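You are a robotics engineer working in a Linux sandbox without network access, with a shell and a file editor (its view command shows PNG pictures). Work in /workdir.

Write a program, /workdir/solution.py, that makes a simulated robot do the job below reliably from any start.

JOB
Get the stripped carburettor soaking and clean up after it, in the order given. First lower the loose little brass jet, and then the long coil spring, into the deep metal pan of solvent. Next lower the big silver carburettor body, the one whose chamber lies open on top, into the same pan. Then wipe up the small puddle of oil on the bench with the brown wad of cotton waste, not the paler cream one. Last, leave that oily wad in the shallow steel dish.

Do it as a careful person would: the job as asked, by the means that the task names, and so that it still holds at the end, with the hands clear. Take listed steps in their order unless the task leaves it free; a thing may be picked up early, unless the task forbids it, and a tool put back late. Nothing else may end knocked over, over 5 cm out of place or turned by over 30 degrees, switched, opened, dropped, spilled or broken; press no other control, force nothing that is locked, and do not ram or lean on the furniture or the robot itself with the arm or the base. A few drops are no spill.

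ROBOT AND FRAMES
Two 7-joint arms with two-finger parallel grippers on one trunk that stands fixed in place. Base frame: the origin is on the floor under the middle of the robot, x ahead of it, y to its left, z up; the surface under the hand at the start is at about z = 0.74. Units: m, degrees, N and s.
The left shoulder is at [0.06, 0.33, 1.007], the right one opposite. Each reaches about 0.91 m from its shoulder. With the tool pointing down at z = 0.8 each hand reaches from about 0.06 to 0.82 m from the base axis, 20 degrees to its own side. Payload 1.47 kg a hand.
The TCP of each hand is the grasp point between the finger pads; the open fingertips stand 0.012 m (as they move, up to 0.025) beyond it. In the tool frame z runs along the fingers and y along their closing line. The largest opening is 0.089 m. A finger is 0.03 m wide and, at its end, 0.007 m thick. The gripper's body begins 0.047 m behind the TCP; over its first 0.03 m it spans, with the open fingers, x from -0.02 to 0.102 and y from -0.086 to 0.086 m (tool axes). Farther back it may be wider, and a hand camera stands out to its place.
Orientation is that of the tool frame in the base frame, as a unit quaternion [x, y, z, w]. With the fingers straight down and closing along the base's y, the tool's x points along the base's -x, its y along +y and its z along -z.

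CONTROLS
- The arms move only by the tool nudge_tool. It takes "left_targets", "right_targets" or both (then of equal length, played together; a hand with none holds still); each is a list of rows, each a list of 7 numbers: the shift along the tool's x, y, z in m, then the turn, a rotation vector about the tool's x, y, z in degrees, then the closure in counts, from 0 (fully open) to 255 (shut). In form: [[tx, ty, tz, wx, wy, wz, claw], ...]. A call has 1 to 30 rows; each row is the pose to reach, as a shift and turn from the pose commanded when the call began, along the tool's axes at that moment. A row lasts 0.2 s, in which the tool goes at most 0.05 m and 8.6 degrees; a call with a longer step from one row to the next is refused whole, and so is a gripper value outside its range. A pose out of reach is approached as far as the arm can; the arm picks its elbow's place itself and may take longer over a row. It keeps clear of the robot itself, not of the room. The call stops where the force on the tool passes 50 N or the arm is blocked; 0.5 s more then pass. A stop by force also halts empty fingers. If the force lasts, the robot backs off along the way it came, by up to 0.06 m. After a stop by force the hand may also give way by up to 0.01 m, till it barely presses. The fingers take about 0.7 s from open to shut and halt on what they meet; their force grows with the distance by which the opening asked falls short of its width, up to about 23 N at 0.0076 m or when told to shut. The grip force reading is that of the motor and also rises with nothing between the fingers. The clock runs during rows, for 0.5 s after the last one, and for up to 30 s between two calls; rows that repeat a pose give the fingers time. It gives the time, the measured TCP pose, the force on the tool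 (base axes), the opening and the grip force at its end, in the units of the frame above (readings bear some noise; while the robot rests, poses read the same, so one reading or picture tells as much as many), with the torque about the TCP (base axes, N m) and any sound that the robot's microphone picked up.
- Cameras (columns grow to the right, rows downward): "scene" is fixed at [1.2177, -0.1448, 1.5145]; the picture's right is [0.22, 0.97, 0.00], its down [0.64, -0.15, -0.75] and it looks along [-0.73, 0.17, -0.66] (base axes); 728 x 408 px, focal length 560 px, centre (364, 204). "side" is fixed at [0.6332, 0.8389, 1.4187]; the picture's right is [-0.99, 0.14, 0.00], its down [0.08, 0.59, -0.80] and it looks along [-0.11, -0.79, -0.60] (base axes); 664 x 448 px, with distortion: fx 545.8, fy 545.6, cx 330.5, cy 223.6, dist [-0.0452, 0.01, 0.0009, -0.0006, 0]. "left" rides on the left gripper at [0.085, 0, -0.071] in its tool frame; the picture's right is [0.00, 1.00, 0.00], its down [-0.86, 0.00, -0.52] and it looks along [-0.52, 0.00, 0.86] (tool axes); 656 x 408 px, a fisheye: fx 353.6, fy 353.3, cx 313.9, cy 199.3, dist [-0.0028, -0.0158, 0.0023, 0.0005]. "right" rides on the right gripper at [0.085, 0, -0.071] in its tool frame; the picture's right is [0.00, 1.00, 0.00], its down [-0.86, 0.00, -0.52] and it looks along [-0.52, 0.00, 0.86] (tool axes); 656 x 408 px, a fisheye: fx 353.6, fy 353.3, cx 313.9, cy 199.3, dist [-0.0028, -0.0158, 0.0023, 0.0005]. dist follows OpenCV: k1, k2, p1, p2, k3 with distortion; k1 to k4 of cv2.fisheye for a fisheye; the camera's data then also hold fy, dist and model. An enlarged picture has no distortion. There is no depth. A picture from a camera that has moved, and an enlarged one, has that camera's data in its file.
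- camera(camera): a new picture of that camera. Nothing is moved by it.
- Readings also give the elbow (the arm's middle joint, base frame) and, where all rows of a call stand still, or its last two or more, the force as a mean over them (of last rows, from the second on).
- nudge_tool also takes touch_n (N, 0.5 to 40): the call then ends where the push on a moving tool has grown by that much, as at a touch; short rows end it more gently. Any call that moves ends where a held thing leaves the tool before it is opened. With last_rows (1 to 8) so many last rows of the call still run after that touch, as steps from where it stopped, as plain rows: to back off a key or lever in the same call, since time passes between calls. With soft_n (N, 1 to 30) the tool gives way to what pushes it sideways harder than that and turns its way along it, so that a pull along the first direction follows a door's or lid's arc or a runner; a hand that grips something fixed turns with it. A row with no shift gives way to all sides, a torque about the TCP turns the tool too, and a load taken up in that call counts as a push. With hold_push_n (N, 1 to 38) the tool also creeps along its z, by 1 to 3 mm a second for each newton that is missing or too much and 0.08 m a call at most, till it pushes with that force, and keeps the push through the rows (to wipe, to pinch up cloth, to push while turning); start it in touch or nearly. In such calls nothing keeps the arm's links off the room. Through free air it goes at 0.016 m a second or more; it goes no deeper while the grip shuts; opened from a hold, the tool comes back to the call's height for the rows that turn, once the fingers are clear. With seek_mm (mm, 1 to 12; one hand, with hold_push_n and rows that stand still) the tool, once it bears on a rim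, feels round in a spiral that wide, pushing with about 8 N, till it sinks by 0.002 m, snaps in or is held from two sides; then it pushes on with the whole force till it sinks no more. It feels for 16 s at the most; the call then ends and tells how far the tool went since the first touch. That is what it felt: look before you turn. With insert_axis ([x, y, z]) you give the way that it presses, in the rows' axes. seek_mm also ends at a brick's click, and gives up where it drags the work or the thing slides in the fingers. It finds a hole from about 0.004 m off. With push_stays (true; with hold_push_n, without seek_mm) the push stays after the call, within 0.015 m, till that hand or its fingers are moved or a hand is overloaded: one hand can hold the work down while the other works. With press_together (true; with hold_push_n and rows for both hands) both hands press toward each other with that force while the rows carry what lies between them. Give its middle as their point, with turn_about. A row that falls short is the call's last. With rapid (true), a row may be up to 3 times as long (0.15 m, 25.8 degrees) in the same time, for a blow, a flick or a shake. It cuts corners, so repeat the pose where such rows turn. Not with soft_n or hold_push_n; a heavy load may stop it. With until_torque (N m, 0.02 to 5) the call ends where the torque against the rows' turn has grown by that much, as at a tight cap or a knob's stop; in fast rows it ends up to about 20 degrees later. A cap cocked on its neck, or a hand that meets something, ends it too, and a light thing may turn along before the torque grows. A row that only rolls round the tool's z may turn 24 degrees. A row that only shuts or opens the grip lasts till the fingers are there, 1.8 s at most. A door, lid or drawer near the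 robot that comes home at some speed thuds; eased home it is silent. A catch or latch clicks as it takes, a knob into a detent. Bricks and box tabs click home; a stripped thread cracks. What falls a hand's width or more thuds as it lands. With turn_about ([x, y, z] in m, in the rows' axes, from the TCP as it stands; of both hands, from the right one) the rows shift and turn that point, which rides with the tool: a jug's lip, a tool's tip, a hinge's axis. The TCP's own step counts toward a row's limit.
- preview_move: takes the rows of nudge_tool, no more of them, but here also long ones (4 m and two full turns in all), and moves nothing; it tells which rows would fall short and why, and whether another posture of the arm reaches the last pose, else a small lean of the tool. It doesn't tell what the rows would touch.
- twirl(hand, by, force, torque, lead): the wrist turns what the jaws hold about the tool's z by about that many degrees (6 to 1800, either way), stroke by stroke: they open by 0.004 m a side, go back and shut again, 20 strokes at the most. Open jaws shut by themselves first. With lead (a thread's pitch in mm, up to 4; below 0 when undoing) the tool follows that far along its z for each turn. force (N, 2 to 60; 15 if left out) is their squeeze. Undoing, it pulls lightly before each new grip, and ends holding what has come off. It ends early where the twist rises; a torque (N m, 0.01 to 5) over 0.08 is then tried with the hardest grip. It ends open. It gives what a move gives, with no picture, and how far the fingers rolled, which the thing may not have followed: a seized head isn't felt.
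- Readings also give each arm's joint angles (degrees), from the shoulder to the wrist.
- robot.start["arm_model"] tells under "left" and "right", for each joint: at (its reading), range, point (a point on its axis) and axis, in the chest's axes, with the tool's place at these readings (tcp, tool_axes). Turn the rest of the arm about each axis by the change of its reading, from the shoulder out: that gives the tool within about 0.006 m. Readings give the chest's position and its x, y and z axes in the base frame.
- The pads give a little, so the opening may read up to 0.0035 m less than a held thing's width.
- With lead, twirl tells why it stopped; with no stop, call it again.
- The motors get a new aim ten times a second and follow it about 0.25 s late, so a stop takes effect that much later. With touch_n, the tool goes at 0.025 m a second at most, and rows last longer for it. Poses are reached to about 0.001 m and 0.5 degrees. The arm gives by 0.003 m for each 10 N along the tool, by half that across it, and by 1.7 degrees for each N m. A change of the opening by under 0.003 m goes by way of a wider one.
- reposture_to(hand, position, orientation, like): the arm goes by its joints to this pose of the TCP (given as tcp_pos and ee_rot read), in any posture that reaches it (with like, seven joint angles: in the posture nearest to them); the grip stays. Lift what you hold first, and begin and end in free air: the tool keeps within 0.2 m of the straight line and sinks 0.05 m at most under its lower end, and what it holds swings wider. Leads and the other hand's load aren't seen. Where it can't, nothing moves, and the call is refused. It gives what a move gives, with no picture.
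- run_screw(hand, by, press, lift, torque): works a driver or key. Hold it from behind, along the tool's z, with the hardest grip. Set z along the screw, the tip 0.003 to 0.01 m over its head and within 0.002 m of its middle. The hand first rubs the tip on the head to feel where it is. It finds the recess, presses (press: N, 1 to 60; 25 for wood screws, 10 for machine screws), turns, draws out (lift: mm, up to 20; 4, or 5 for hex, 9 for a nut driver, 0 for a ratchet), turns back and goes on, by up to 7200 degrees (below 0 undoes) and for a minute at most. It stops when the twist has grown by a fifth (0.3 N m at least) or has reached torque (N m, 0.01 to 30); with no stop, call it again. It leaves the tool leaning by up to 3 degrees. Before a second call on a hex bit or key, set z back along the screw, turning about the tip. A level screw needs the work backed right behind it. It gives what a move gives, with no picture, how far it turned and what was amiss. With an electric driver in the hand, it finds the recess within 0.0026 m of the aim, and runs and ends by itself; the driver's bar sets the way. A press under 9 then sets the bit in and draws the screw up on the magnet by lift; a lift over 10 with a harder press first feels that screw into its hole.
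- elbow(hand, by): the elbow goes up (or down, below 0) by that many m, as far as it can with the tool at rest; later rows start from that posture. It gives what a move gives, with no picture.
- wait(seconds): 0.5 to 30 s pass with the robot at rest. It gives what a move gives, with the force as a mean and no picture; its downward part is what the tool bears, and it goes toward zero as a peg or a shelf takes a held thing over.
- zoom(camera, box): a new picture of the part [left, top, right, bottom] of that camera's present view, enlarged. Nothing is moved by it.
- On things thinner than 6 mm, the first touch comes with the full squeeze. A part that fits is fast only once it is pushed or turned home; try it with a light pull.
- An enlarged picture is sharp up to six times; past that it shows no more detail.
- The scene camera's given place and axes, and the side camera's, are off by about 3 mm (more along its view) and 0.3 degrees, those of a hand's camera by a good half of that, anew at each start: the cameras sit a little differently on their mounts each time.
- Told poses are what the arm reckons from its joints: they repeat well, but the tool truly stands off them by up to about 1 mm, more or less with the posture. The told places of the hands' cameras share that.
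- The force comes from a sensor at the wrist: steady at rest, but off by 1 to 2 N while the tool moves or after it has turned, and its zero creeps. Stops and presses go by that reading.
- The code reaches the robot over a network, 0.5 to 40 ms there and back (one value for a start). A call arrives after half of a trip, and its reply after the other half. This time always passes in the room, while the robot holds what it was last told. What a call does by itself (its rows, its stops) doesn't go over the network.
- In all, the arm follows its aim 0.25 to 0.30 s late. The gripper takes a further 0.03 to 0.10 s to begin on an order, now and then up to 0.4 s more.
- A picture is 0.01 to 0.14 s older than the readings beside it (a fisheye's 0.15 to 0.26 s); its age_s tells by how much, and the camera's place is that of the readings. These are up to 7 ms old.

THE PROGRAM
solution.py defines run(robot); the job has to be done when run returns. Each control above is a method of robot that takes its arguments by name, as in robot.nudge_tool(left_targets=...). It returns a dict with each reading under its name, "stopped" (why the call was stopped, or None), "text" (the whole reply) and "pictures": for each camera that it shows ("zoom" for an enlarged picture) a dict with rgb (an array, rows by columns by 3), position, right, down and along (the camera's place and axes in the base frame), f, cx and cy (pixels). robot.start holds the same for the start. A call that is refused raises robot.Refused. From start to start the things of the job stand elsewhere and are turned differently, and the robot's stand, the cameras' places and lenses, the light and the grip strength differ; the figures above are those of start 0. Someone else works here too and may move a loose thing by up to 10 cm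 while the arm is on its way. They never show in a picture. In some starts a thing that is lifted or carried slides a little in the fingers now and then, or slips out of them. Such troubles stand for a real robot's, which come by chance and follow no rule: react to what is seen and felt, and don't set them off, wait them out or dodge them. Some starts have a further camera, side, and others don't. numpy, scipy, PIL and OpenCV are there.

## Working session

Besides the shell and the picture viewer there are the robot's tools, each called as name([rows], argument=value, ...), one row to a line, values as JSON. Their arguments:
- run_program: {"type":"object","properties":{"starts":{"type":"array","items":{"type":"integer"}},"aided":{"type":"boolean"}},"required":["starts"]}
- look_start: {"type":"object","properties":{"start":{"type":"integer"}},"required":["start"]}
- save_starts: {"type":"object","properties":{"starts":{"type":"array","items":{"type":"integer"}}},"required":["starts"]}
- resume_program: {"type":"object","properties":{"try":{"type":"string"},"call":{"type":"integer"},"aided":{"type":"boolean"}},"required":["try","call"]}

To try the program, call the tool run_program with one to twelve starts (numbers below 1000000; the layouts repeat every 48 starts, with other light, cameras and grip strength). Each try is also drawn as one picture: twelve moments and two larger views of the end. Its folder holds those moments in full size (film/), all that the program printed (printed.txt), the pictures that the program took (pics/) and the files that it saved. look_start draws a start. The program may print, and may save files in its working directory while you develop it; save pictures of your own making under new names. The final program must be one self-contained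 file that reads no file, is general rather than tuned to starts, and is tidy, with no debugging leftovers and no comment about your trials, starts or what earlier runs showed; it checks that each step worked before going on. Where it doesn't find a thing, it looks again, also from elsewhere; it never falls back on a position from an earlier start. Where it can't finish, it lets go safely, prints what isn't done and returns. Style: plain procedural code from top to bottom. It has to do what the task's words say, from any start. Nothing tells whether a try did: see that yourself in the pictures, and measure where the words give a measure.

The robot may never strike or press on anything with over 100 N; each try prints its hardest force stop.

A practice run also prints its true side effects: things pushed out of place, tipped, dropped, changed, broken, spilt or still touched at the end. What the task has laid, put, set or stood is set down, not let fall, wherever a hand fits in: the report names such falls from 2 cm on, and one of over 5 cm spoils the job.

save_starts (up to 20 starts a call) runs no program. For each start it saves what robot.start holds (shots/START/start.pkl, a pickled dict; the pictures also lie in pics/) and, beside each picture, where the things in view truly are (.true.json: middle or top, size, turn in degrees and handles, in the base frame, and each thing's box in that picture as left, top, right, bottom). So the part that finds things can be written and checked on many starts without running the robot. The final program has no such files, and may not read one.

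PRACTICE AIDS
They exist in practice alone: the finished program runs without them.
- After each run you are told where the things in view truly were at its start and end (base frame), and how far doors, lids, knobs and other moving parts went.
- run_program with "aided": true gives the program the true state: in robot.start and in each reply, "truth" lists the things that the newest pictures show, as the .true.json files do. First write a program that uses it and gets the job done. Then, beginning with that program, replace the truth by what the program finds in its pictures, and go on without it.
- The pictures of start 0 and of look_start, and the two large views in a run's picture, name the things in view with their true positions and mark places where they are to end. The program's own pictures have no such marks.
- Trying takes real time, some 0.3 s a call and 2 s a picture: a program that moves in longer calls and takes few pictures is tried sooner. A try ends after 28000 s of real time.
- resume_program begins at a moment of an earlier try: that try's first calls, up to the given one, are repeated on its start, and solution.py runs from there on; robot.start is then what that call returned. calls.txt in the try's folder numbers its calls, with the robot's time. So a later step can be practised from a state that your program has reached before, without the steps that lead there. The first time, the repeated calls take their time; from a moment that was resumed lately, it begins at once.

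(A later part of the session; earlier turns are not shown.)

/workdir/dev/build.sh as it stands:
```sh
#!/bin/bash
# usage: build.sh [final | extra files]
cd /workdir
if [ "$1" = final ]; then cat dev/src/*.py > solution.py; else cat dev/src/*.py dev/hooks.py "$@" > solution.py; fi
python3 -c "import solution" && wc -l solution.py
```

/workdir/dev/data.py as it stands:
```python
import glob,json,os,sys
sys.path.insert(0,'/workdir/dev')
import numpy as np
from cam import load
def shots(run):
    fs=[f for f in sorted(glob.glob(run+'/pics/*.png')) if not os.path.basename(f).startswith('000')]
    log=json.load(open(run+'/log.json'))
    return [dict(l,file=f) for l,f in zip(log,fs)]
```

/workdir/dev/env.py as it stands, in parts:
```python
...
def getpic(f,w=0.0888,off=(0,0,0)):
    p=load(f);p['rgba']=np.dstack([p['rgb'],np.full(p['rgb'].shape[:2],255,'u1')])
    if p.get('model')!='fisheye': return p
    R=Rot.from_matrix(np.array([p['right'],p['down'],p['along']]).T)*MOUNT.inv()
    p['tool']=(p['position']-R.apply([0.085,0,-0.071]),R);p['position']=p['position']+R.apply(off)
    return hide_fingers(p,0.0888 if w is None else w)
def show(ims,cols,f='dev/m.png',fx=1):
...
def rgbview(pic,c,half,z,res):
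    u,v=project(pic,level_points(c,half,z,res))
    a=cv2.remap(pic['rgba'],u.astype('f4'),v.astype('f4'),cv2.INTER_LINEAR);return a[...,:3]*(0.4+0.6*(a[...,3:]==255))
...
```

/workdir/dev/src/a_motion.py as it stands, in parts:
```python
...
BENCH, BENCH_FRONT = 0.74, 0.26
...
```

```bash
cd /workdir; cat dev/src/e_steps.py
```

```text
# ---------------------------------------------------------------- the jet and the spring

PART_SIZES = {"jet": (0.028, 0.007), "spring": (0.072, 0.015)}
PINCH_BACK = -0.045 * UP


def fingertips_at(point, rot, opening):
    """The pose with the fingertips round the point and their lowest corner at its height."""
    slope = abs(rot.inv().apply(UP))
    return point - rot.apply(UP) * tip_length(opening) + UP * (0.015 * slope[0] + (opening / 2 + 0.008) * slope[1]), rot


def first_usable(hand, poses, opening, height):
    """The first usable pose, after one that height above it."""
    return next((((pos + height * UP, rot), (pos, rot)) for pos, rot in poses if usable(hand, pos, rot, opening)), None)


def set_down(robot, hand, pose, beyond, force):
    """Lowers the held thing till it bears on something; False if that is far above the pose, or if it was lost."""
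    pos, rot = pose
    if not holding(hand):
        return False
    if tcp(hand)[2] < pos[2] + 0.02 or move(robot, hand, pos + 0.014 * UP, rot, step=0.005, touch_n=force + 2):
        move(robot, hand, pos - beyond * UP, rot, step=0.002, touch_n=force)
    return holding(hand) and tcp(hand)[2] < pos[2] + 0.035


def let_go(robot, hand, opening):
    set_grip(robot, hand, opening)
    rise(robot, hand)


def pinch_poses(name, xy, yaw, skip):
    """Fingers astride a small part on the bench, askew or leaning only as far as reach or room demand.

    Passes over the best few grips if asked to, and notes the opening that the chosen one needs.
    """
    (length, girth), grips = PART_SIZES[name], []
    for twist, lean, half_turn in itertools.product((0, 20, -20, 45, -45, 70, -70, 90), range(-40, 41, 10), (0, 180)):
        way = yaw + twist + half_turn
        opening = min(WIDE, abs(unit(twist)) @ (girth, length) + 0.022)
        point = at(xy + unit(way) * np.clip(lean, -20, 20) * 0.0004, BENCH)
        pose = fingertips_at(point, tool_rot(way, unit(way) * lean), opening)
        if usable("left", *pose, opening):
            gap = min(carburettor_gap(hand_outline(*other, opening)) for other in (pose, backed_out(pose, PINCH_BACK)))
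            cost = abs(lean) + abs(twist) + abs(wrap(way - outward("left", xy))) / 50 + 5000 * max(0.005 - gap, 0)
            grips.append((cost, opening, pose))
    if not grips:
        return None
    _, claw["left"], pose = sorted(grips, key=first)[skip % len(grips)]
    return backed_out(pose, PINCH_BACK), pose


def dip_poses(pan, side, z):
    """Holds a small part low in the pan, as near the wall as the hand fits, which leaves the middle to the carburettor."""
    out = outward("left", pan)
    poses = (fingertips_at(at(pan + unit(out + side) * radius, z), tool_rot(out, unit(out + side) * 17 + unit(out) * lean), 0.02)
             for radius, lean in itertools.product((0.052, 0.046, 0.038, 0.028, 0.015), (0, 10, 20, 30)))
    return first_usable("left", poses, max(0.03, width("left") + 0.013), PAN_RIM + 0.035 - z)


def pick_part(robot, name, skip):
    """True once the left hand holds the jet or the spring just clear of the bench."""
    length, girth = PART_SIZES[name]
    pose = hover(robot, "left", name, lambda xy, yaw: pinch_poses(name, xy, yaw, skip))
    if pose is None:
        return False
    opening = claw["left"]
    move(robot, "left", pose[0] - 0.003 * UP, pose[1], step=0.002, touch_n=2)
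    if tcp("left")[2] < pose[0][2] + 0.004:
        move(robot, "left", tcp("left") + 0.001 * UP)
        set_grip(robot, "left", 0)
        if girth / 3 < width("left") < min(length + 0.004, opening - 0.008):
            move(robot, "left", tcp("left") + 0.025 * UP, step=0.008)
            return holding("left")
        set_grip(robot, "left", opening)
    move(robot, "left", *backed_out(pose, PINCH_BACK), step=0.01)
    return False


def bring_to_pan(robot):
    """Carries the held part low over the bench toward the pan, as far as the way is free."""
    pan, rot, stop = places["pan"][0], tool("left"), tcp("left")
    for pos in np.linspace(stop, at(pan, stop[2]), 30):
        if apart(pos, pan) < 0.19 or not usable("left", pos, rot, 0.03) or carburettor_gap(hand_outline(pos, rot, 0.03)) < 0.02:
            break
        stop = pos
    move(robot, "left", stop, rot, step=0.015)


def in_pan(robot, name):
    return locate(robot, "left", "pan") and shows_in_pan(snap(robot, "left"), name)


def soak_part(robot, name, side, z):
    """Lowers the jet or the spring into the pan, at that side of it and to that height."""
    misses, over_pan = 0, False
    for _ in range(10):
        if not holding("left"):
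            if not locate(robot, "left", name):
                return over_pan
            if not pick_part(robot, name, misses // 2 * 3):
                misses += 1
                continue
            bring_to_pan(robot)
        pose = holding("left") and hover(robot, "left", "pan", lambda pan, _: dip_poses(pan, side, z))
        if pose and set_down(robot, "left", pose, 0.003, 2):
            let_go(robot, "left", min(WIDE, width("left") + 0.013))
        if not holding("left"):
            places[name] = tcp("left")[:2], 0.0
            misses, over_pan = 0, apart(tcp("left"), places["pan"][0]) < PAN_RADIUS
            if over_pan and in_pan(robot, name):
                return True
    return False


# ---------------------------------------------------------------- the carburettor

def study_carburettor(robot):
    """(its middle, the grips on it, the flange's place if it stands upright), from over where it was just seen."""
    xy = places["carburettor"][0]
    hand = viewer("left", xy)
    pics = [look(robot, hand, xy, 1.02)]
    score, flange, yaw = spot_flange(pics[0], xy, 0.03)
    if score > 1:
        return at(flange, BENCH) + about_z(yaw).apply(BASE_TO_MIDDLE), flange_grips(flange, yaw), flange
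    pos, rot = tcp(hand), tool(hand)
    for angle in (60, 135, -135, -60):
        move(robot, hand, drawn_in(hand, pos + at(unit(outward(hand, xy) + angle) * 0.04, 0), rot), rot, step=0.02)
        pics.append(snap(robot, hand))
    middle, turn = fit_carburettor(pics, xy)
    return middle, model_grips(middle, turn), None


def grip_holds(hand, grip):
    return holding(hand) and abs(width(hand) - grip["width"]) < 0.008


def release(robot, hand, grip):
    set_grip(robot, hand, max(grip["opening"], min(WIDE, width(hand) + 0.012)))
    move(robot, hand, *backed_out((tcp(hand), tool(hand)), grip["back"]), step=0.008)
    rise(robot, hand)


def take_carburettor(robot, hand, grip, flange):
    """True once the fingers have closed on the body as planned."""
    claw[hand] = grip["opening"]
    if not travel(robot, hand, *backed_out(grip["pose"], grip["back"])):
        return False
    if flange is not None:
        score, xy, _ = spot_flange(snap(robot, hand), flange, 0.015)
        if score < 0.7 or apart(xy, flange) > 0.006:
            return False
    if move(robot, hand, *backed_out(grip["pose"], grip["back"] / 3), step=0.004, touch_n=2.5):
        move(robot, hand, *grip["pose"], step=0.002, touch_n=1.5)
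    if np.linalg.norm(tcp(hand) - grip["pose"][0]) < (0.005 if flange is None else 0.012):
        move(robot, hand, tcp(hand) + 0.001 * UP)
        set_grip(robot, hand, 0)
        if grip_holds(hand, grip):
            return True
    release(robot, hand, grip)
    return False


def carry(robot, hand, grip, pos, rot):
    """Moves the body in short stages; False as soon as it has shifted in the fingers or the hand is stopped."""
    stages = int(np.linalg.norm(pos - tcp(hand)) / 0.07) + 1
    return all(move(robot, hand, point, rot, step=0.012) and grip_holds(hand, grip)
               for point in np.linspace(tcp(hand), pos, stages + 1)[1:])


def put_down(robot, hand, pose):
    return set_down(robot, hand, pose, 0.012, 3.5)


def deliver(robot, hand, grip, stop, inside):
    """Takes the gripped body low over the bench to the stop and from there, if planned, over the rim into the pan."""
    level, short = tcp(hand)[2], tcp(hand) - grip["pose"][0]
    stop, inside = [pose and (pose[0] + short, pose[1]) for pose in (stop, inside)]
    steady = (move(robot, hand, tcp(hand) + LOW_LIFT * UP, step=0.004) and grip_holds(hand, grip)
              and carry(robot, hand, grip, stop[0] + LOW_LIFT * UP, stop[1]))
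    if not (steady and inside and carry(robot, hand, grip, stop[0] + HIGH_LIFT * UP, stop[1])):
        put_down(robot, hand, (at(tcp(hand), level), tool(hand)))
        return
    move(robot, hand, inside[0] + HIGH_LIFT * UP, inside[1], step=0.015)
    score, pan, _ = spot_pan(snap(robot, hand), places["pan"][0], 0.11)
    if score >= 1 and apart(pan, places["pan"][0]) > 0.012:
        inside = moved(inside, places["pan"][0], pan)
        move(robot, hand, inside[0] + HIGH_LIFT * UP, inside[1], step=0.015)
    if not put_down(robot, hand, inside) and holding(hand):
        for pos, rot in (inside, stop):
            move(robot, hand, pos + HIGH_LIFT * UP, rot, step=0.015)
        put_down(robot, hand, stop)


def soak_carburettor(robot):
    misses = 0
    for _ in range(10):
        if in_pan(robot, "carburettor"):
            return True
        if not locate(robot, "left", "carburettor"):
            return False
        centre, grips, flange = study_carburettor(robot)
        plan = plan_carry(centre, grips[misses // 2 * 4:])
        if plan and take_carburettor(robot, *plan[:2], flange):
            deliver(robot, *plan)
            places["carburettor"], misses = (tcp(plan[0])[:2], 0.0), 0
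            release(robot, *plan[:2])
        else:
            misses += 1
    return in_pan(robot, "carburettor")


# ---------------------------------------------------------------- the oil and the wad

WAD_WIDTH = 0.035


def wad_poses(xy, yaw):
    """Fingers right down both long sides of the wad, as upright and as near its middle as reach and room allow."""
    out = outward("right", xy)
    way = out + wrap(yaw - out, 180)
    way -= np.clip(way - out, -25, 25)
    on_dish = "dish" in places and apart(xy, places["dish"][0]) < DISH_RADIUS
    grips = itertools.product(range(-40, 41, 4), range(-24, 25, 4), (0, 0.015, -0.015, 0.03, -0.03, 0.045, -0.045))
    grips = sorted(grips, key=lambda grip: abs(grip[0]) * (1 + 3 * on_dish) + 3 * abs(grip[1]) + 1500 * abs(grip[2]))
    poses = (fingertips_at(at(xy + unit(way) * shift, BENCH + (0.014 if on_dish else 0.001)),
                           tool_rot(way, unit(way) * ahead + unit(way + 90) * aside), 0.045) for ahead, aside, shift in grips)
    return first_usable("right", poses, WIDE, 0.06)


def pick_wad(robot):
    """True once the right hand holds the wad clear of the bench, in a light grip that does not squeeze it out."""
    for attempt in range(5):
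        if holding("right") or not locate(robot, "right", "wad"):
            break
        pose = hover(robot, "right", "wad", wad_poses)
        if pose:
            move(robot, "right", *pose, step=0.004, touch_n=8)
            for opening in (0.06, 0.045, WAD_WIDTH):
                set_grip(robot, "right", opening)
            if state["right_grasp_force"] < 6.5 - 1.5 * attempt:
                set_grip(robot, "right", WIDE)
            rise(robot, "right")
    return holding("right")


def oil_left(robot, puddle):
    """Places on the bench round the puddle's that show oil, or None if the bench there is clean."""
    res = 0.001
    oil = oil_mask(hide_pan(look(robot, "right", puddle, 1.02)), puddle, 0.085, res)
    oil = cv2.morphologyEx(oil & disc(0.085, res), cv2.MORPH_OPEN, disc(0.003, res))
    return puddle + (np.argwhere(oil) - len(oil) // 2) * res if oil.sum() * res ** 2 > 1.5e-4 else None


def wipe_strokes(oil, yaw):
    """Corners of a path that draws the wad broadside to and fro over the oil."""
    axes = np.array([unit(yaw), unit(yaw + 90)])
    low, high = (oil @ axes.T).min(0), (oil @ axes.T).max(0)
    inset = min(0.006, (high[0] - low[0]) / 2)
    lines = np.linspace(low[0] + inset, high[0] - inset, 2 + int((high[0] - low[0]) / 0.03))
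    ends = (low[1] - 0.008, high[1] + 0.008)
    return np.array([(line, end) for index, line in enumerate(lines) for end in ends[::1 - 2 * (index % 2)]]) @ axes


def room_to_wipe(oil, yaw):
    """How near the hand or the wad would come to the pan or the dish, if nearer than is comfortable."""
    wad = np.linspace(at(unit(yaw) * -0.07, BENCH), at(unit(yaw) * 0.07, BENCH), 7)
    outline = np.vstack([hand_outline(0.77 * UP, tool_rot(yaw), WAD_WIDTH), wad])
    points = np.vstack([outline + at(xy, 0) for xy in wipe_strokes(oil, yaw)])
    return min(0.03, wall_gap(points, "pan", PAN_RADIUS, PAN_RIM), wall_gap(points, "dish", DISH_RADIUS, DISH_RIM))


def wipe(robot, oil):
    """Draws the held wad over the oil and back again; False if it was lost."""
    yaws = outward("right", oil.mean(0)) + np.array([0, 30, -30, 60, -60, 90])
    yaw = max(yaws, key=lambda yaw: room_to_wipe(oil, yaw))
    strokes, rot = wipe_strokes(oil, yaw), tool_rot(yaw)
    down = fingertips_at(at(strokes[0], BENCH + 0.002), rot, WAD_WIDTH)[0]
    if travel(robot, "right", down + 0.035 * UP, rot):
        move(robot, "right", down, rot, step=0.002, touch_n=3)
        level = min(tcp("right")[2], down[2] + 0.008)
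        for xy in [*strokes[1:], *strokes[-2::-1]]:
            if not (holding("right") and move(robot, "right", at(xy, level), rot, step=0.008)):
                break
        rise(robot, "right")
    if not holding("right"):
        places["wad"] = tcp("right")[:2], 0.0
    return holding("right")


def wipe_oil(robot):
    """Wipes, and looks, till no oil shows."""
    if not locate(robot, "right", "puddle"):
        return False
    puddle = places["puddle"][0]
    oil = oil_left(robot, puddle)
    for _ in range(6):
        if oil is None or not pick_wad(robot):
            break
        if wipe(robot, oil):
            oil = oil_left(robot, puddle)
    return oil is None


def put_wad_in_dish(robot):
    for _ in range(5):
        if not pick_wad(robot) or not locate(robot, "right", "dish"):
            return False
        dish, way = places["dish"][0], outward("right", places["dish"][0])
        ahead = unit(yaw_and_lean("right", *closed_at["right"])[0]) @ (places["wad"][0] - closed_at["right"][0][:2])
        pos, rot = fingertips_at(at(dish - unit(way) * np.clip(ahead, -0.025, 0.025), BENCH + 0.008), tool_rot(way), WAD_WIDTH)
        if holding("right") and travel(robot, "right", pos + 0.07 * UP, rot):
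            set_down(robot, "right", (pos, rot), 0.002, 2.5)
            let_go(robot, "right", WIDE)
        if not holding("right"):
            places["wad"] = tcp("right")[:2], 0.0
            if locate(robot, "right", "wad") and locate(robot, "right", "dish") and apart(places["wad"][0], places["dish"][0]) < 0.03:
                return True
    return False


# ---------------------------------------------------------------- the job

def get_ready(robot):
    """Parks the arms, surveys the bench and finds the large things, which the hands must keep clear of."""
    for hand in ("right", "left"):
        square_up(robot, hand)
    survey(robot, SURVEYS[0])
    for hand in ("right", "left"):
        mount_error[hand] = camera_offset([pic for pic in overview if pic["hand"] == hand])
    if not locate(robot, "left", "pan"):
        return False
    for hand, name in (("left", "carburettor"), ("right", "dish"), ("right", "wad")):
        locate(robot, hand, name)
    return True


def clear_hand(robot, hand):
    """Puts back whatever the hand still holds, lets go and parks the hand."""
    if holding(hand):
        pos, rot = closed_at[hand]
        travel(robot, hand, pos + 0.03 * UP, rot)
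        set_down(robot, hand, (pos, rot), 0.003, 2.5)
        let_go(robot, hand, min(WIDE, width(hand) + 0.025))
    park(robot, hand)


def run(robot):
    note(robot.start)
    claw.update(left=WIDE, right=WIDE)
    steps = [("finding the pan", get_ready, ()),
             ("soaking the jet", soak_part, ("jet", 0, PAN_FLOOR)),
             ("soaking the spring", soak_part, ("spring", 90, 0.778)),
             ("soaking the carburettor", soak_carburettor, ()),
             ("wiping up the oil", wipe_oil, ()),
             ("leaving the wad in the dish", put_wad_in_dish, ())]
    try:
        while steps and steps[0][1](robot, *steps[0][2]):
            steps.pop(0)
    except robot.Refused as refusal:
        print("The robot refused a call:", refusal)
    for hand in ("right", "left"):
        clear_hand(robot, hand)
    print("Not done: " + "; ".join(name for name, _, _ in steps) if steps else "All done.")
```

```bash
cd /workdir; cp -r dev/src dev/src_v34; dev/build.sh; cat dev/hooks.py; cat dev/oil.py
```

```text
1238 solution.py


# ======== development hooks (never in the final program)
import json as _json, inspect as _inspect
_run = run
def _f(v): return np.round(np.asarray(v, float), 3).tolist()
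def run(robot):
    out = open('trace.txt', 'w'); log = []; known = {t['name']: t for t in robot.start.get('truth', [])}
    def say(*a): print(f"{state.get('clock', 0):6.1f}", *a, file=out, flush=True)
    globals()['say'] = say; globals()['known'] = known
    def stack(): return '>'.join(f.function for f in _inspect.stack(0)[::-1] if f.function in globals() and f.function not in ('run', 'play', 'snap'))
    def wrap_spot(name, fn):
        def g(pic, centre, half, *a):
            r = fn(pic, centre, half, *a); say('  spot', name, half, round(r[0], 2), _f(r[1]), round(float(r[2]))); return r
        return g
    for k in ('pan', 'dish', 'jet', 'spring', 'carburettor', 'wad', 'puddle'): globals()['spot_' + k] = wrap_spot(k, globals()['spot_' + k])
    globals()['spot_flange'] = wrap_spot('flange', spot_flange)
    class R:
        start = robot.start; Refused = robot.Refused; n = 0
        def __getattr__(s, k):
            def call(**a):
                r = getattr(robot, k)(**a); R.n += 1
                for t in r.get('truth') or []: known[t['name']] = t
                if k in ('camera', 'zoom'):
                    log.append(dict(tag='survey' if 'survey' in stack() else stack(), w=state.get(a['camera'] + '_grip_width'), known=dict(known), call=R.n, off={h: _f(v * 1000) for h, v in mount_error.items()}))
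                    _json.dump(log, open('log.json', 'w')); say(R.n, k, a['camera'], stack())
                elif 'stopped' in r:
                    h = a.get('hand') or ('left' if 'left_targets' in a else 'right')
                    odd = [f'{x}={r[x]}' for x in r if 'reach' in x or x == 'heard' and r[x]]
                    say(R.n, stack(), h[0], _f(r[h + '_tcp_pos']), 'w', r[h + '_grip_width'], 'g', r[h + '_grasp_force'], 'F', r[h + '_wrist_force'], *odd, ('STOP ' + r['stopped'][:60]) if r['stopped'] else '')
                return r
            return call
    globals().get('dev_run', _run)(R())
exec(open('dev/env.py').read())
ims=[]
for run in [r for a in sys.argv[1:] for r in sorted(glob.glob(a))]:
    L=[l for l in shots(run) if 'oil_left' in l['tag']]
    for l in (L[0],L[-1]):
        p=getpic(l['file'],l['w'],np.array(l['off']['left'])/1000)
        c=p['position'][:2]
        tr=[x for x in open(run+'/trace.txt') if 'spot puddle 0.12' in x][-1];c=np.array(eval(tr[tr.index('['):tr.index(']')+1]))
        im=rgbview(p,c,0.09,BENCH,0.0008);ims.append(im*(120/np.median(im)))
    print(run,len(L))
show(ims,6)
```

run_program(starts=[52,54,57,58,59,60,61,63])

```text
start 52: the program ran to its end; ended at 288 s after 149 calls; force stops 0; side effects: none; picture: runs/035_start52/film.png
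truly, at the start (base frame, m): main jet middle [0.346, -0.06, 0.743], turned -90.0 degrees; wash pan middle [0.536, 0.296, 0.791], turned 45.0 degrees; slide spring middle [0.256, 0.015, 0.748], turned 43.0 degrees; stripped carburettor middle [0.551, 0.065, 0.785], turned 131.0 degrees; oily cotton waste middle [0.667, -0.134, 0.756]; steel parts dish middle [0.298, -0.199, 0.761], turned 149.0 degrees; idle screw middle [0.545, 0.109, 0.819], turned to 180.0 degrees (shut 0.0, open 540.0); throttle lever middle [0.56, 0.106, 0.787], turned to -0.0 degrees (shut 0.0, open 75.0); choke knob middle [0.59, 0.09, 0.793], slid to 0.0 (shut 0.0, open 0.013)
truly, at the end (base frame, m): main jet middle [0.586, 0.291, 0.747], turned -95.0 degrees; wash pan middle [0.536, 0.296, 0.791], turned 45.0 degrees; slide spring middle [0.54, 0.367, 0.809], turned 180.0 degrees; stripped carburettor middle [0.53, 0.288, 0.789], turned 132.0 degrees; oily cotton waste middle [0.3, -0.203, 0.77]; steel parts dish middle [0.298, -0.199, 0.761], turned 149.0 degrees; pebble middle [0.512, 0.547, 0.742], turned -40.0 degrees; sweet wrapper middle [0.533, 0.559, 0.74], its own corners [[0.511, 0.556, 0.74], [0.549, 0.545, 0.74], [0.555, 0.562, 0.74], [0.517, 0.574, 0.74]], 100% lying open; fallen leaf middle [0.255, 0.642, 0.742], turned -125.0 degrees; idle screw middle [0.522, 0.332, 0.823], turned to 180.0 degrees (shut 0.0, open 540.0); big screwdriver middle [0.606, -0.361, 0.753], turned 33.0 degrees; fallen leaf middle [0.32, 0.73, 0.742], turned 153.0 degrees; throttle lever middle [0.538, 0.329, 0.791], turned to -0.0 degrees (shut 0.0, open 75.0); pilot jet middle [0.525, 0.293, 0.827], turned 132.0 degrees; choke knob middle [0.568, 0.314, 0.797], slid to 0.0 (shut 0.0,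 open 0.013)
truly, parts that move: idle screw turns from 0 (shut) to 540 (open) degrees: 180 at the start, 180 to 180 on the way, 180 at the end; throttle lever turns from 0 (shut) to 75 (open) degrees: -0 at the start, -0 to -0 on the way, -0 at the end; choke knob slides from 0 (shut) to 13 (open) mm: 0 at the start, 0 to 0 on the way, 0 at the end
All done.

start 54: the program ran to its end; ended at 325 s after 182 calls; force stops 0; side effects: none; picture: runs/035_start54/film.png
truly, at the start (base frame, m): main jet middle [0.396, 0.04, 0.743], turned -90.0 degrees; wash pan middle [0.581, 0.242, 0.791], turned 5.0 degrees; slide spring middle [0.286, 0.11, 0.748], turned -33.0 degrees; stripped carburettor middle [0.852, 0.294, 0.785], turned 88.0 degrees; oily cotton waste middle [0.717, -0.034, 0.756]; steel parts dish middle [0.344, -0.188, 0.761], turned -38.0 degrees
truly, at the end (base frame, m): main jet middle [0.631, 0.234, 0.747], turned -102.0 degrees; wash pan middle [0.581, 0.242, 0.791], turned 5.0 degrees; slide spring middle [0.586, 0.293, 0.772], turned -9.0 degrees; stripped carburettor middle [0.571, 0.24, 0.789], turned 42.0 degrees; oily cotton waste middle [0.342, -0.19, 0.77]; steel parts dish middle [0.344, -0.188, 0.761], turned -37.0 degrees; pebble middle [0.562, 0.647, 0.742], turned -40.0 degrees; fallen leaf middle [0.305, 0.742, 0.742], turned -125.0 degrees; sweet wrapper middle [0.583, 0.659, 0.74], its own corners [[0.561, 0.656, 0.74], [0.599, 0.645, 0.74], [0.605, 0.662, 0.74], [0.566, 0.674, 0.74]], 100% lying open; fallen leaf middle [0.37, 0.83, 0.742], turned 153.0 degrees; big screwdriver middle [0.657, -0.261, 0.753], turned 33.0 degrees; pilot jet middle [0.577, 0.245, 0.827], turned 42.0 degrees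; idle screw middle [0.615, 0.248, 0.823], turned to 180.0 degrees (shut 0.0, open 540.0); throttle lever middle [0.612, 0.232, 0.791], turned to -0.0 degrees (shut 0.0, open 75.0); choke knob middle [0.597, 0.202, 0.797], slid to -0.0 (shut 0.0, open 0.013)
truly, parts that move: idle screw turns from 0 (shut) to 540 (open) degrees: 180 at the start, 180 to 180 on the way, 180 at the end; choke knob slides from 0 (shut) to 13 (open) mm: 0 at the start, 0 to 0 on the way, -0 at the end; throttle lever turns from 0 (shut) to 75 (open) degrees: -0 at the start, -0 to -0 on the way, -0 at the end
All done.

start 57: the program ran to its end; ended at 286 s after 150 calls; force stops 0; side effects: none; picture: runs/035_start57/film.png
truly, at the start (base frame, m): main jet middle [0.346, -0.06, 0.743], turned -90.0 degrees; wash pan middle [0.603, 0.304, 0.791], turned 32.0 degrees; slide spring middle [0.465, 0.051, 0.748], turned -4.0 degrees; stripped carburettor middle [0.606, 0.081, 0.785], turned 134.0 degrees; oily cotton waste middle [0.667, -0.134, 0.756]; steel parts dish middle [0.31, -0.188, 0.761], turned 175.0 degrees; idle screw middle [0.597, 0.125, 0.819], turned to 180.0 degrees (shut 0.0, open 540.0); big screwdriver middle [0.606, -0.361, 0.753], turned 33.0 degrees; throttle lever middle [0.613, 0.122, 0.787], turned to -0.0 degrees (shut 0.0, open 75.0); choke knob middle [0.643, 0.108, 0.793], slid to 0.0 (shut 0.0, open 0.013)
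truly, at the end (base frame, m): main jet middle [0.657, 0.3, 0.747], turned -93.0 degrees; wash pan middle [0.603, 0.304, 0.791], turned 32.0 degrees; slide spring middle [0.602, 0.368, 0.809], turned 2.0 degrees; stripped carburettor middle [0.597, 0.297, 0.789], turned 134.0 degrees; oily cotton waste middle [0.307, -0.191, 0.77]; steel parts dish middle [0.31, -0.188, 0.761], turned 175.0 degrees; pebble middle [0.512, 0.547, 0.742], turned -40.0 degrees; sweet wrapper middle [0.533, 0.559, 0.74], its own corners [[0.511, 0.556, 0.74], [0.549, 0.545, 0.74], [0.555, 0.562, 0.74], [0.517, 0.574, 0.74]], 100% lying open; fallen leaf middle [0.255, 0.642, 0.742], turned -125.0 degrees; big screwdriver middle [0.606, -0.361, 0.753], turned 33.0 degrees; fallen leaf middle [0.32, 0.73, 0.742], turned 153.0 degrees; idle screw middle [0.588, 0.341, 0.823], turned to 180.0 degrees (shut 0.0, open 540.0); pilot jet middle [0.592, 0.303, 0.827], turned 134.0 degrees; throttle lever middle [0.604, 0.338, 0.791], turned to -0.0 degrees (shut 0.0, open 75.0); choke knob middle [0.634, 0.325, 0.797], slid to 0.0 (shut 0.0, open 0.013)
truly, parts that move: idle screw turns from 0 (shut) to 540 (open) degrees: 180 at the start, 180 to 180 on the way, 180 at the end; throttle lever turns from 0 (shut) to 75 (open) degrees: -0 at the start, -0 to -0 on the way, -0 at the end; choke knob slides from 0 (shut) to 13 (open) mm: 0 at the start, 0 to 0 on the way, 0 at the end
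All done.

start 58: the program ran to its end; ended at 284 s after 150 calls; force stops 0; side effects: none; picture: runs/035_start58/film.png
truly, at the start (base frame, m): main jet middle [0.396, -0.06, 0.743], turned -90.0 degrees; wash pan middle [0.692, 0.325, 0.791], turned -92.0 degrees; slide spring middle [0.379, 0.018, 0.748], turned 50.0 degrees; stripped carburettor middle [0.687, 0.078, 0.785], turned 105.0 degrees; oily cotton waste middle [0.717, -0.134, 0.756]; steel parts dish middle [0.324, -0.419, 0.761], turned 171.0 degrees; idle screw middle [0.7, 0.121, 0.819], turned to 180.0 degrees (shut 0.0, open 540.0); throttle lever middle [0.712, 0.111, 0.787], turned to -0.0 degrees (shut 0.0, open 75.0); choke knob middle [0.733, 0.084, 0.793], slid to 0.0 (shut 0.0, open 0.013)
truly, at the end (base frame, m): main jet middle [0.744, 0.327, 0.747], turned -93.0 degrees; wash pan middle [0.692, 0.325, 0.791], turned -92.0 degrees; slide spring middle [0.696, 0.383, 0.809], turned -5.0 degrees; stripped carburettor middle [0.686, 0.319, 0.789], turned 105.0 degrees; oily cotton waste middle [0.319, -0.412, 0.77]; steel parts dish middle [0.324, -0.419, 0.761], turned 171.0 degrees; fallen leaf middle [0.305, 0.642, 0.742], turned -125.0 degrees; pebble middle [0.562, 0.547, 0.742], turned -40.0 degrees; fallen leaf middle [0.37, 0.73, 0.742], turned 153.0 degrees; sweet wrapper middle [0.583, 0.559, 0.74], its own corners [[0.561, 0.556, 0.74], [0.599, 0.545, 0.74], [0.605, 0.562, 0.74], [0.567, 0.574, 0.74]], 100% lying open; big screwdriver middle [0.656, -0.361, 0.753], turned 33.0 degrees; idle screw middle [0.699, 0.363, 0.823], turned to 180.0 degrees (shut 0.0, open 540.0); pilot jet middle [0.684, 0.327, 0.827], turned 105.0 degrees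; throttle lever middle [0.711, 0.352, 0.791], turned to -0.0 degrees (shut 0.0, open 75.0); choke knob middle [0.732, 0.326, 0.797], slid to -0.0 (shut 0.0, open 0.013)
truly, parts that move: idle screw turns from 0 (shut) to 540 (open) degrees: 180 at the start, 180 to 180 on the way, 180 at the end; throttle lever turns from 0 (shut) to 75 (open) degrees: -0 at the start, -0 to -0 on the way, -0 at the end; choke knob slides from 0 (shut) to 13 (open) mm: 0 at the start, 0 to 0 on the way, -0 at the end
All done.

start 59: the program ran to its end; ended at 311 s after 173 calls; force stops 0; side effects: none; picture: runs/035_start59/film.png
truly, at the start (base frame, m): main jet middle [0.396, -0.06, 0.743], turned -90.0 degrees; wash pan middle [0.575, 0.175, 0.791], turned 13.0 degrees; slide spring middle [0.366, 0.077, 0.748], turned 151.0 degrees; stripped carburettor middle [0.89, 0.196, 0.785], turned -61.0 degrees; oily cotton waste middle [0.717, -0.134, 0.756]; steel parts dish middle [0.416, -0.456, 0.761], turned 165.0 degrees
truly, at the end (base frame, m): wash pan middle [0.575, 0.175, 0.791], turned 13.0 degrees; slide spring middle [0.595, 0.227, 0.809], turned 142.0 degrees; stripped carburettor middle [0.566, 0.177, 0.789], turned -46.0 degrees; oily cotton waste middle [0.41, -0.449, 0.77]; steel parts dish middle [0.416, -0.456, 0.761], turned 165.0 degrees; fallen leaf middle [0.305, 0.642, 0.742], turned -125.0 degrees; pebble middle [0.562, 0.547, 0.742], turned -40.0 degrees; fallen leaf middle [0.37, 0.73, 0.742], turned 153.0 degrees; sweet wrapper middle [0.583, 0.559, 0.74], its own corners [[0.561, 0.556, 0.74], [0.599, 0.545, 0.74], [0.605, 0.562, 0.74], [0.567, 0.574, 0.74]], 100% lying open; big screwdriver middle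 [0.656, -0.361, 0.753], turned 33.0 degrees; pilot jet middle [0.572, 0.172, 0.827], turned -46.0 degrees
truly, parts that move: choke knob slides from 0 (shut) to 13 (open) mm: 0 at the start, 0 to 0 on the way, 0 at the end; idle screw turns from 0 (shut) to 540 (open) degrees: 180 at the start, 180 to 180 on the way, 180 at the end; throttle lever turns from 0 (shut) to 75 (open) degrees: -0 at the start, -0 to -0 on the way, -0 at the end
All done.

start 60: the program ran to its end; ended at 301 s after 160 calls; force stops 0; side effects: none; picture: runs/035_start60/film.png
truly, at the start (base frame, m): main jet middle [0.396, -0.01, 0.743], turned -90.0 degrees; wash pan middle [0.605, 0.33, 0.791], turned -31.0 degrees; slide spring middle [0.405, 0.229, 0.748], turned -131.0 degrees; stripped carburettor middle [0.701, 0.114, 0.785], turned -117.0 degrees; oily cotton waste middle [0.717, -0.084, 0.756]; steel parts dish middle [0.35, -0.242, 0.761], turned -135.0 degrees; idle screw middle [0.663, 0.091, 0.819], turned to 180.0 degrees (shut 0.0, open 540.0); throttle lever middle [0.66, 0.107, 0.787], turned to -0.0 degrees (shut 0.0, open 75.0); choke knob middle [0.663, 0.14, 0.793], slid to 0.0 (shut 0.0, open 0.013)
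truly, at the end (base frame, m): main jet middle [0.658, 0.327, 0.747], turned -86.0 degrees; wash pan middle [0.605, 0.33, 0.791], turned -31.0 degrees; slide spring middle [0.605, 0.394, 0.809], turned -153.0 degrees; stripped carburettor middle [0.603, 0.327, 0.789], turned -117.0 degrees; oily cotton waste middle [0.348, -0.244, 0.77]; steel parts dish middle [0.35, -0.242, 0.761], turned -135.0 degrees; pebble middle [0.562, 0.597, 0.742], turned -40.0 degrees; sweet wrapper middle [0.583, 0.609, 0.74], its own corners [[0.561, 0.606, 0.74], [0.599, 0.595, 0.74], [0.605, 0.612, 0.74], [0.566, 0.624, 0.74]], 100% lying open; choke knob middle [0.565, 0.353, 0.797], slid to 0.0 (shut 0.0, open 0.013); fallen leaf middle [0.37, 0.78, 0.742], turned 153.0 degrees; idle screw middle [0.564, 0.304, 0.823], turned to 180.0 degrees (shut 0.0, open 540.0); throttle lever middle [0.562, 0.32, 0.791], turned to -0.0 degrees (shut 0.0, open 75.0); pilot jet middle [0.6, 0.321, 0.827], turned -117.0 degrees; big screwdriver middle [0.657, -0.311, 0.753], turned 33.0 degrees
truly, parts that move: idle screw turns from 0 (shut) to 540 (open) degrees: 180 at the start, 180 to 180 on the way, 180 at the end; throttle lever turns from 0 (shut) to 75 (open) degrees: -0 at the start, -0 to -0 on the way, -0 at the end; choke knob slides from 0 (shut) to 13 (open) mm: 0 at the start, 0 to 0 on the way, 0 at the end
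All done.

start 61: the program ran to its end; ended at 279 s after 151 calls; force stops 0; side effects: none; picture: runs/035_start61/film.png
truly, at the start (base frame, m): main jet middle [0.346, -0.01, 0.743], turned -90.0 degrees; wash pan middle [0.496, 0.292, 0.791], turned 3.0 degrees; slide spring middle [0.326, 0.268, 0.748], turned -7.0 degrees; stripped carburettor middle [0.692, 0.307, 0.785], turned 70.0 degrees; oily cotton waste middle [0.667, -0.084, 0.756]; steel parts dish middle [0.37, -0.326, 0.761], turned 168.0 degrees
truly, at the end (base frame, m): main jet middle [0.548, 0.285, 0.747], turned -96.0 degrees; wash pan middle [0.496, 0.292, 0.791], turned 3.0 degrees; slide spring middle [0.507, 0.354, 0.809], turned -1.0 degrees; stripped carburettor middle [0.489, 0.288, 0.789], turned 70.0 degrees; oily cotton waste middle [0.363, -0.323, 0.77]; steel parts dish middle [0.37, -0.326, 0.761], turned 168.0 degrees; pebble middle [0.512, 0.597, 0.742], turned -40.0 degrees; sweet wrapper middle [0.533, 0.609, 0.74], its own corners [[0.511, 0.606, 0.74], [0.549, 0.595, 0.74], [0.555, 0.612, 0.74], [0.516, 0.624, 0.74]], 100% lying open; idle screw middle [0.524, 0.315, 0.823], turned to 180.0 degrees (shut 0.0, open 540.0); big screwdriver middle [0.607, -0.311, 0.753], turned 33.0 degrees; throttle lever middle [0.528, 0.3, 0.791], turned to -0.0 degrees (shut 0.0, open 75.0); fallen leaf middle [0.32, 0.78, 0.742], turned 153.0 degrees; choke knob middle [0.53, 0.267, 0.797], slid to 0.0 (shut 0.0, open 0.013)
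truly, parts that move: idle screw turns from 0 (shut) to 540 (open) degrees: 180 at the start, 180 to 180 on the way, 180 at the end; throttle lever turns from 0 (shut) to 75 (open) degrees: -0 at the start, -0 to -0 on the way, -0 at the end; choke knob slides from 0 (shut) to 13 (open) mm: 0 at the start, 0 to 0 on the way, 0 at the end
All done.

start 63: the program ran to its end; ended at 288 s after 150 calls; force stops 0; side effects: none; picture: runs/035_start63/film.png
truly, at the start (base frame, m): main jet middle [0.396, -0.01, 0.743], turned -90.0 degrees; wash pan middle [0.566, 0.34, 0.791], turned 33.0 degrees; slide spring middle [0.279, 0.075, 0.748], turned 32.0 degrees; stripped carburettor middle [0.614, 0.092, 0.785], turned 82.0 degrees; oily cotton waste middle [0.717, -0.084, 0.756]; steel parts dish middle [0.435, -0.394, 0.761], turned -70.0 degrees; idle screw middle [0.642, 0.126, 0.819], turned to 180.0 degrees (shut 0.0, open 540.0)
truly, at the end (base frame, m): main jet middle [0.616, 0.343, 0.747], turned -90.0 degrees; wash pan middle [0.566, 0.34, 0.791], turned 33.0 degrees; slide spring middle [0.564, 0.398, 0.809], turned -2.0 degrees; stripped carburettor middle [0.556, 0.336, 0.789], turned 82.0 degrees; oily cotton waste middle [0.433, -0.396, 0.77]; steel parts dish middle [0.435, -0.394, 0.761], turned -70.0 degrees; pebble middle [0.562, 0.597, 0.742], turned -40.0 degrees; fallen leaf middle [0.305, 0.692, 0.742], turned -125.0 degrees; pilot jet middle [0.557, 0.343, 0.827], turned 82.0 degrees; idle screw middle [0.585, 0.37, 0.823], turned to 180.0 degrees (shut 0.0, open 540.0); sweet wrapper middle [0.583, 0.609, 0.74], its own corners [[0.561, 0.606, 0.74], [0.599, 0.595, 0.74], [0.605, 0.612, 0.74],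 [0.567, 0.624, 0.74]], 100% lying open; fallen leaf middle [0.37, 0.78, 0.742], turned 153.0 degrees; throttle lever middle [0.592, 0.356, 0.791], turned to -0.0 degrees (shut 0.0, open 75.0); big screwdriver middle [0.657, -0.311, 0.753], turned 33.0 degrees; choke knob middle [0.6, 0.324, 0.797], slid to 0.0 (shut 0.0, open 0.013)
truly, parts that move: idle screw turns from 0 (shut) to 540 (open) degrees: 180 at the start, 180 to 180 on the way, 180 at the end; choke knob slides from 0 (shut) to 13 (open) mm: 0 at the start, 0 to 0 on the way, 0 at the end; throttle lever turns from 0 (shut) to 75 (open) degrees: -0 at the start, -0 to -0 on the way, -0 at the end
All done.
```

```bash
cd /workdir; grep -l "left the tool\|thud" runs/035_*/trace.txt; grep -h "left the tool\|thud" runs/035_*/trace.txt | cut -c1-220; cat dev/env.py; for r in runs/035_*; do echo $r; grep -c oil_left $r/trace.txt; grep "camera.*oil_left" $r/trace.txt; done
```

```text
import sys,time;sys.path.insert(0,'/workdir/dev')
from data import *
from PIL import Image
for f in sorted(glob.glob('/workdir/dev/src/*.py')): exec(open(f).read())
MOUNT=Rot.from_matrix(np.array([[0,1,0],[-0.857,0,-0.515],[-0.515,0,0.857]]).T)
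def getpic(f,w=0.0888,off=(0,0,0)):
    p=load(f);p['rgba']=np.dstack([p['rgb'],np.full(p['rgb'].shape[:2],255,'u1')])
    if p.get('model')!='fisheye': return p
    R=Rot.from_matrix(np.array([p['right'],p['down'],p['along']]).T)*MOUNT.inv()
    p['tool']=(p['position']-R.apply([0.085,0,-0.071]),R);p['position']=p['position']+R.apply(off)
    return hide_fingers(p,0.0888 if w is None else w)
def show(ims,cols,f='dev/m.png',fx=1):
    out=[]
    for a in ims:
        if a.ndim==2: a=np.dstack([a]*3)
        out.append(np.clip(a,0,255).astype('u1'))
    H=max(a.shape[0] for a in out);W=max(a.shape[1] for a in out)
    M=np.zeros((H*((len(out)+cols-1)//cols),W*cols,3),'u1')
    for k,a in enumerate(out): M[k//cols*H:k//cols*H+a.shape[0],k%cols*W:k%cols*W+a.shape[1]]=a
    Image.fromarray(cv2.resize(M,None,fx=fx,fy=fx,interpolation=cv2.INTER_AREA if fx<1 else cv2.INTER_NEAREST)).save(f)
def rgbview(pic,c,half,z,res):
    u,v=project(pic,level_points(c,half,z,res))
    a=cv2.remap(pic['rgba'],u.astype('f4'),v.astype('f4'),cv2.INTER_LINEAR);return a[...,:3]*(0.4+0.6*(a[...,3:]==255))
NAMES={'pan':'wash pan','dish':'steel parts dish','jet':'main jet','spring':'slide spring','flange':'stripped carburettor','carburettor':'stripped carburettor','wad':'oily cotton waste','puddle':'main jet'}
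def true_place(what,K):
    t=K[NAMES[what]];c=np.array(t['centre'][:2]);yaw=t.get('yaw') or 0
    if what=='flange': c=c-0.0058*unit(yaw)
    if what=='jet': yaw+=90
    if what=='puddle': c=c+[0.13,-0.02]
    if what=='wad': cs=np.array(t['corners']);yaw=heading(cs[0]+cs[1]-cs[2]-cs[3])
    return c,yaw
def calibrated(L):
    off={h:camera_offset([getpic(l['file']) for l in L if l['tag']=='survey' and h in l['file']][:3]) for h in('left','right')}
    def get(l):
        places['pan']=true_place('pan',l['known']) if 'wash pan' in l.get('known',{}) else (np.array([5,5.]),0)
        return getpic(l['file'],l.get('w'),off['left' if 'left' in l['file'] else 'right'])
    return get
runs/035_start52
4
 188.7 103 camera right wipe_oil>oil_left>look
 265.4 135 camera right wipe_oil>oil_left>look
runs/035_start54
4
 231.7 136 camera right wipe_oil>oil_left>look
 303.1 168 camera right wipe_oil>oil_left>look
runs/035_start57
4
 186.3 104 camera right wipe_oil>oil_left>look
 264.4 136 camera right wipe_oil>oil_left>look
runs/035_start58
4
 191.8 104 camera right wipe_oil>oil_left>look
 263.7 136 camera right wipe_oil>oil_left>look
runs/035_start59
4
 218.4 127 camera right wipe_oil>oil_left>look
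 289.7 159 camera right wipe_oil>oil_left>look
runs/035_start60
4
 204.4 114 camera right wipe_oil>oil_left>look
 279.0 146 camera right wipe_oil>oil_left>look
runs/035_start61
4
 185.5 105 camera right wipe_oil>oil_left>look
 257.2 137 camera right wipe_oil>oil_left>look
runs/035_start63
4
 191.3 104 camera right wipe_oil>oil_left>look
 266.6 136 camera right wipe_oil>oil_left>look
```

View /workdir/runs/035_start59/film.png

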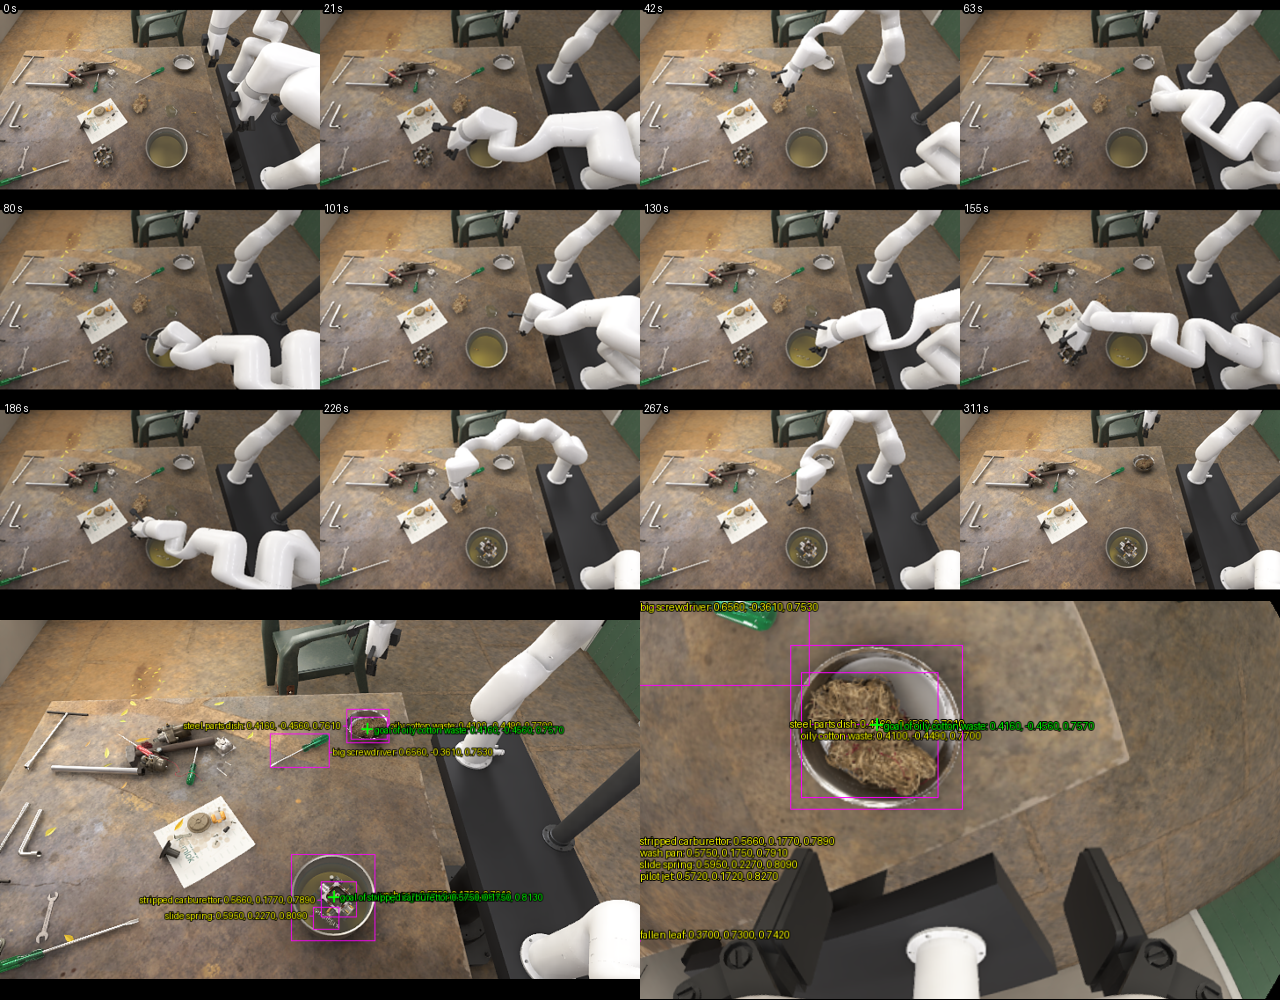

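```bash
cd /workdir; cat > dev/oil.py <<'EOF'
exec(open('dev/env.py').read())
ims=[]
for run in [r for a in sys.argv[1:] for r in sorted(glob.glob(a))]:
    L=[l for l in shots(run) if 'oil_left' in l['tag']]
    P=[l for l in shots(run) if l['tag'].endswith('in_pan')]
    tr=[x for x in open(run+'/trace.txt') if 'spot puddle 0.12' in x][-1];c=np.array(eval(tr[tr.index('['):tr.index(']')+1]))
    tr=[x for x in open(run+'/trace.txt') if 'spot pan 0.12' in x][-1];pan=np.array(eval(tr[tr.index('['):tr.index(']')+1]))
    J=[l for l in P if 'soak_carb' in l['tag']]
    for l,z in ((J[0],0.76),(J[-1],0.8)):
        p=getpic(l['file'],l['w'],np.array(l['off']['left'])/1000)
        ims.append(rgbview(p,pan,0.108,z,0.0012))
    for l in (L[0],L[-1]):
        p=getpic(l['file'],l['w'],np.array(l['off']['right'])/1000)
        im=rgbview(p,c,0.09,BENCH,0.001);ims.append(im*(120/np.median(im)))
    print(run,len(L),len(P))
show(ims,8)
EOF
python3 dev/oil.py "runs/035_*"
```

```text
runs/035_start52 2 4
runs/035_start54 2 5
runs/035_start57 2 4
runs/035_start58 2 4
runs/035_start59 2 5
runs/035_start60 2 4
runs/035_start61 2 4
runs/035_start63 2 4
```

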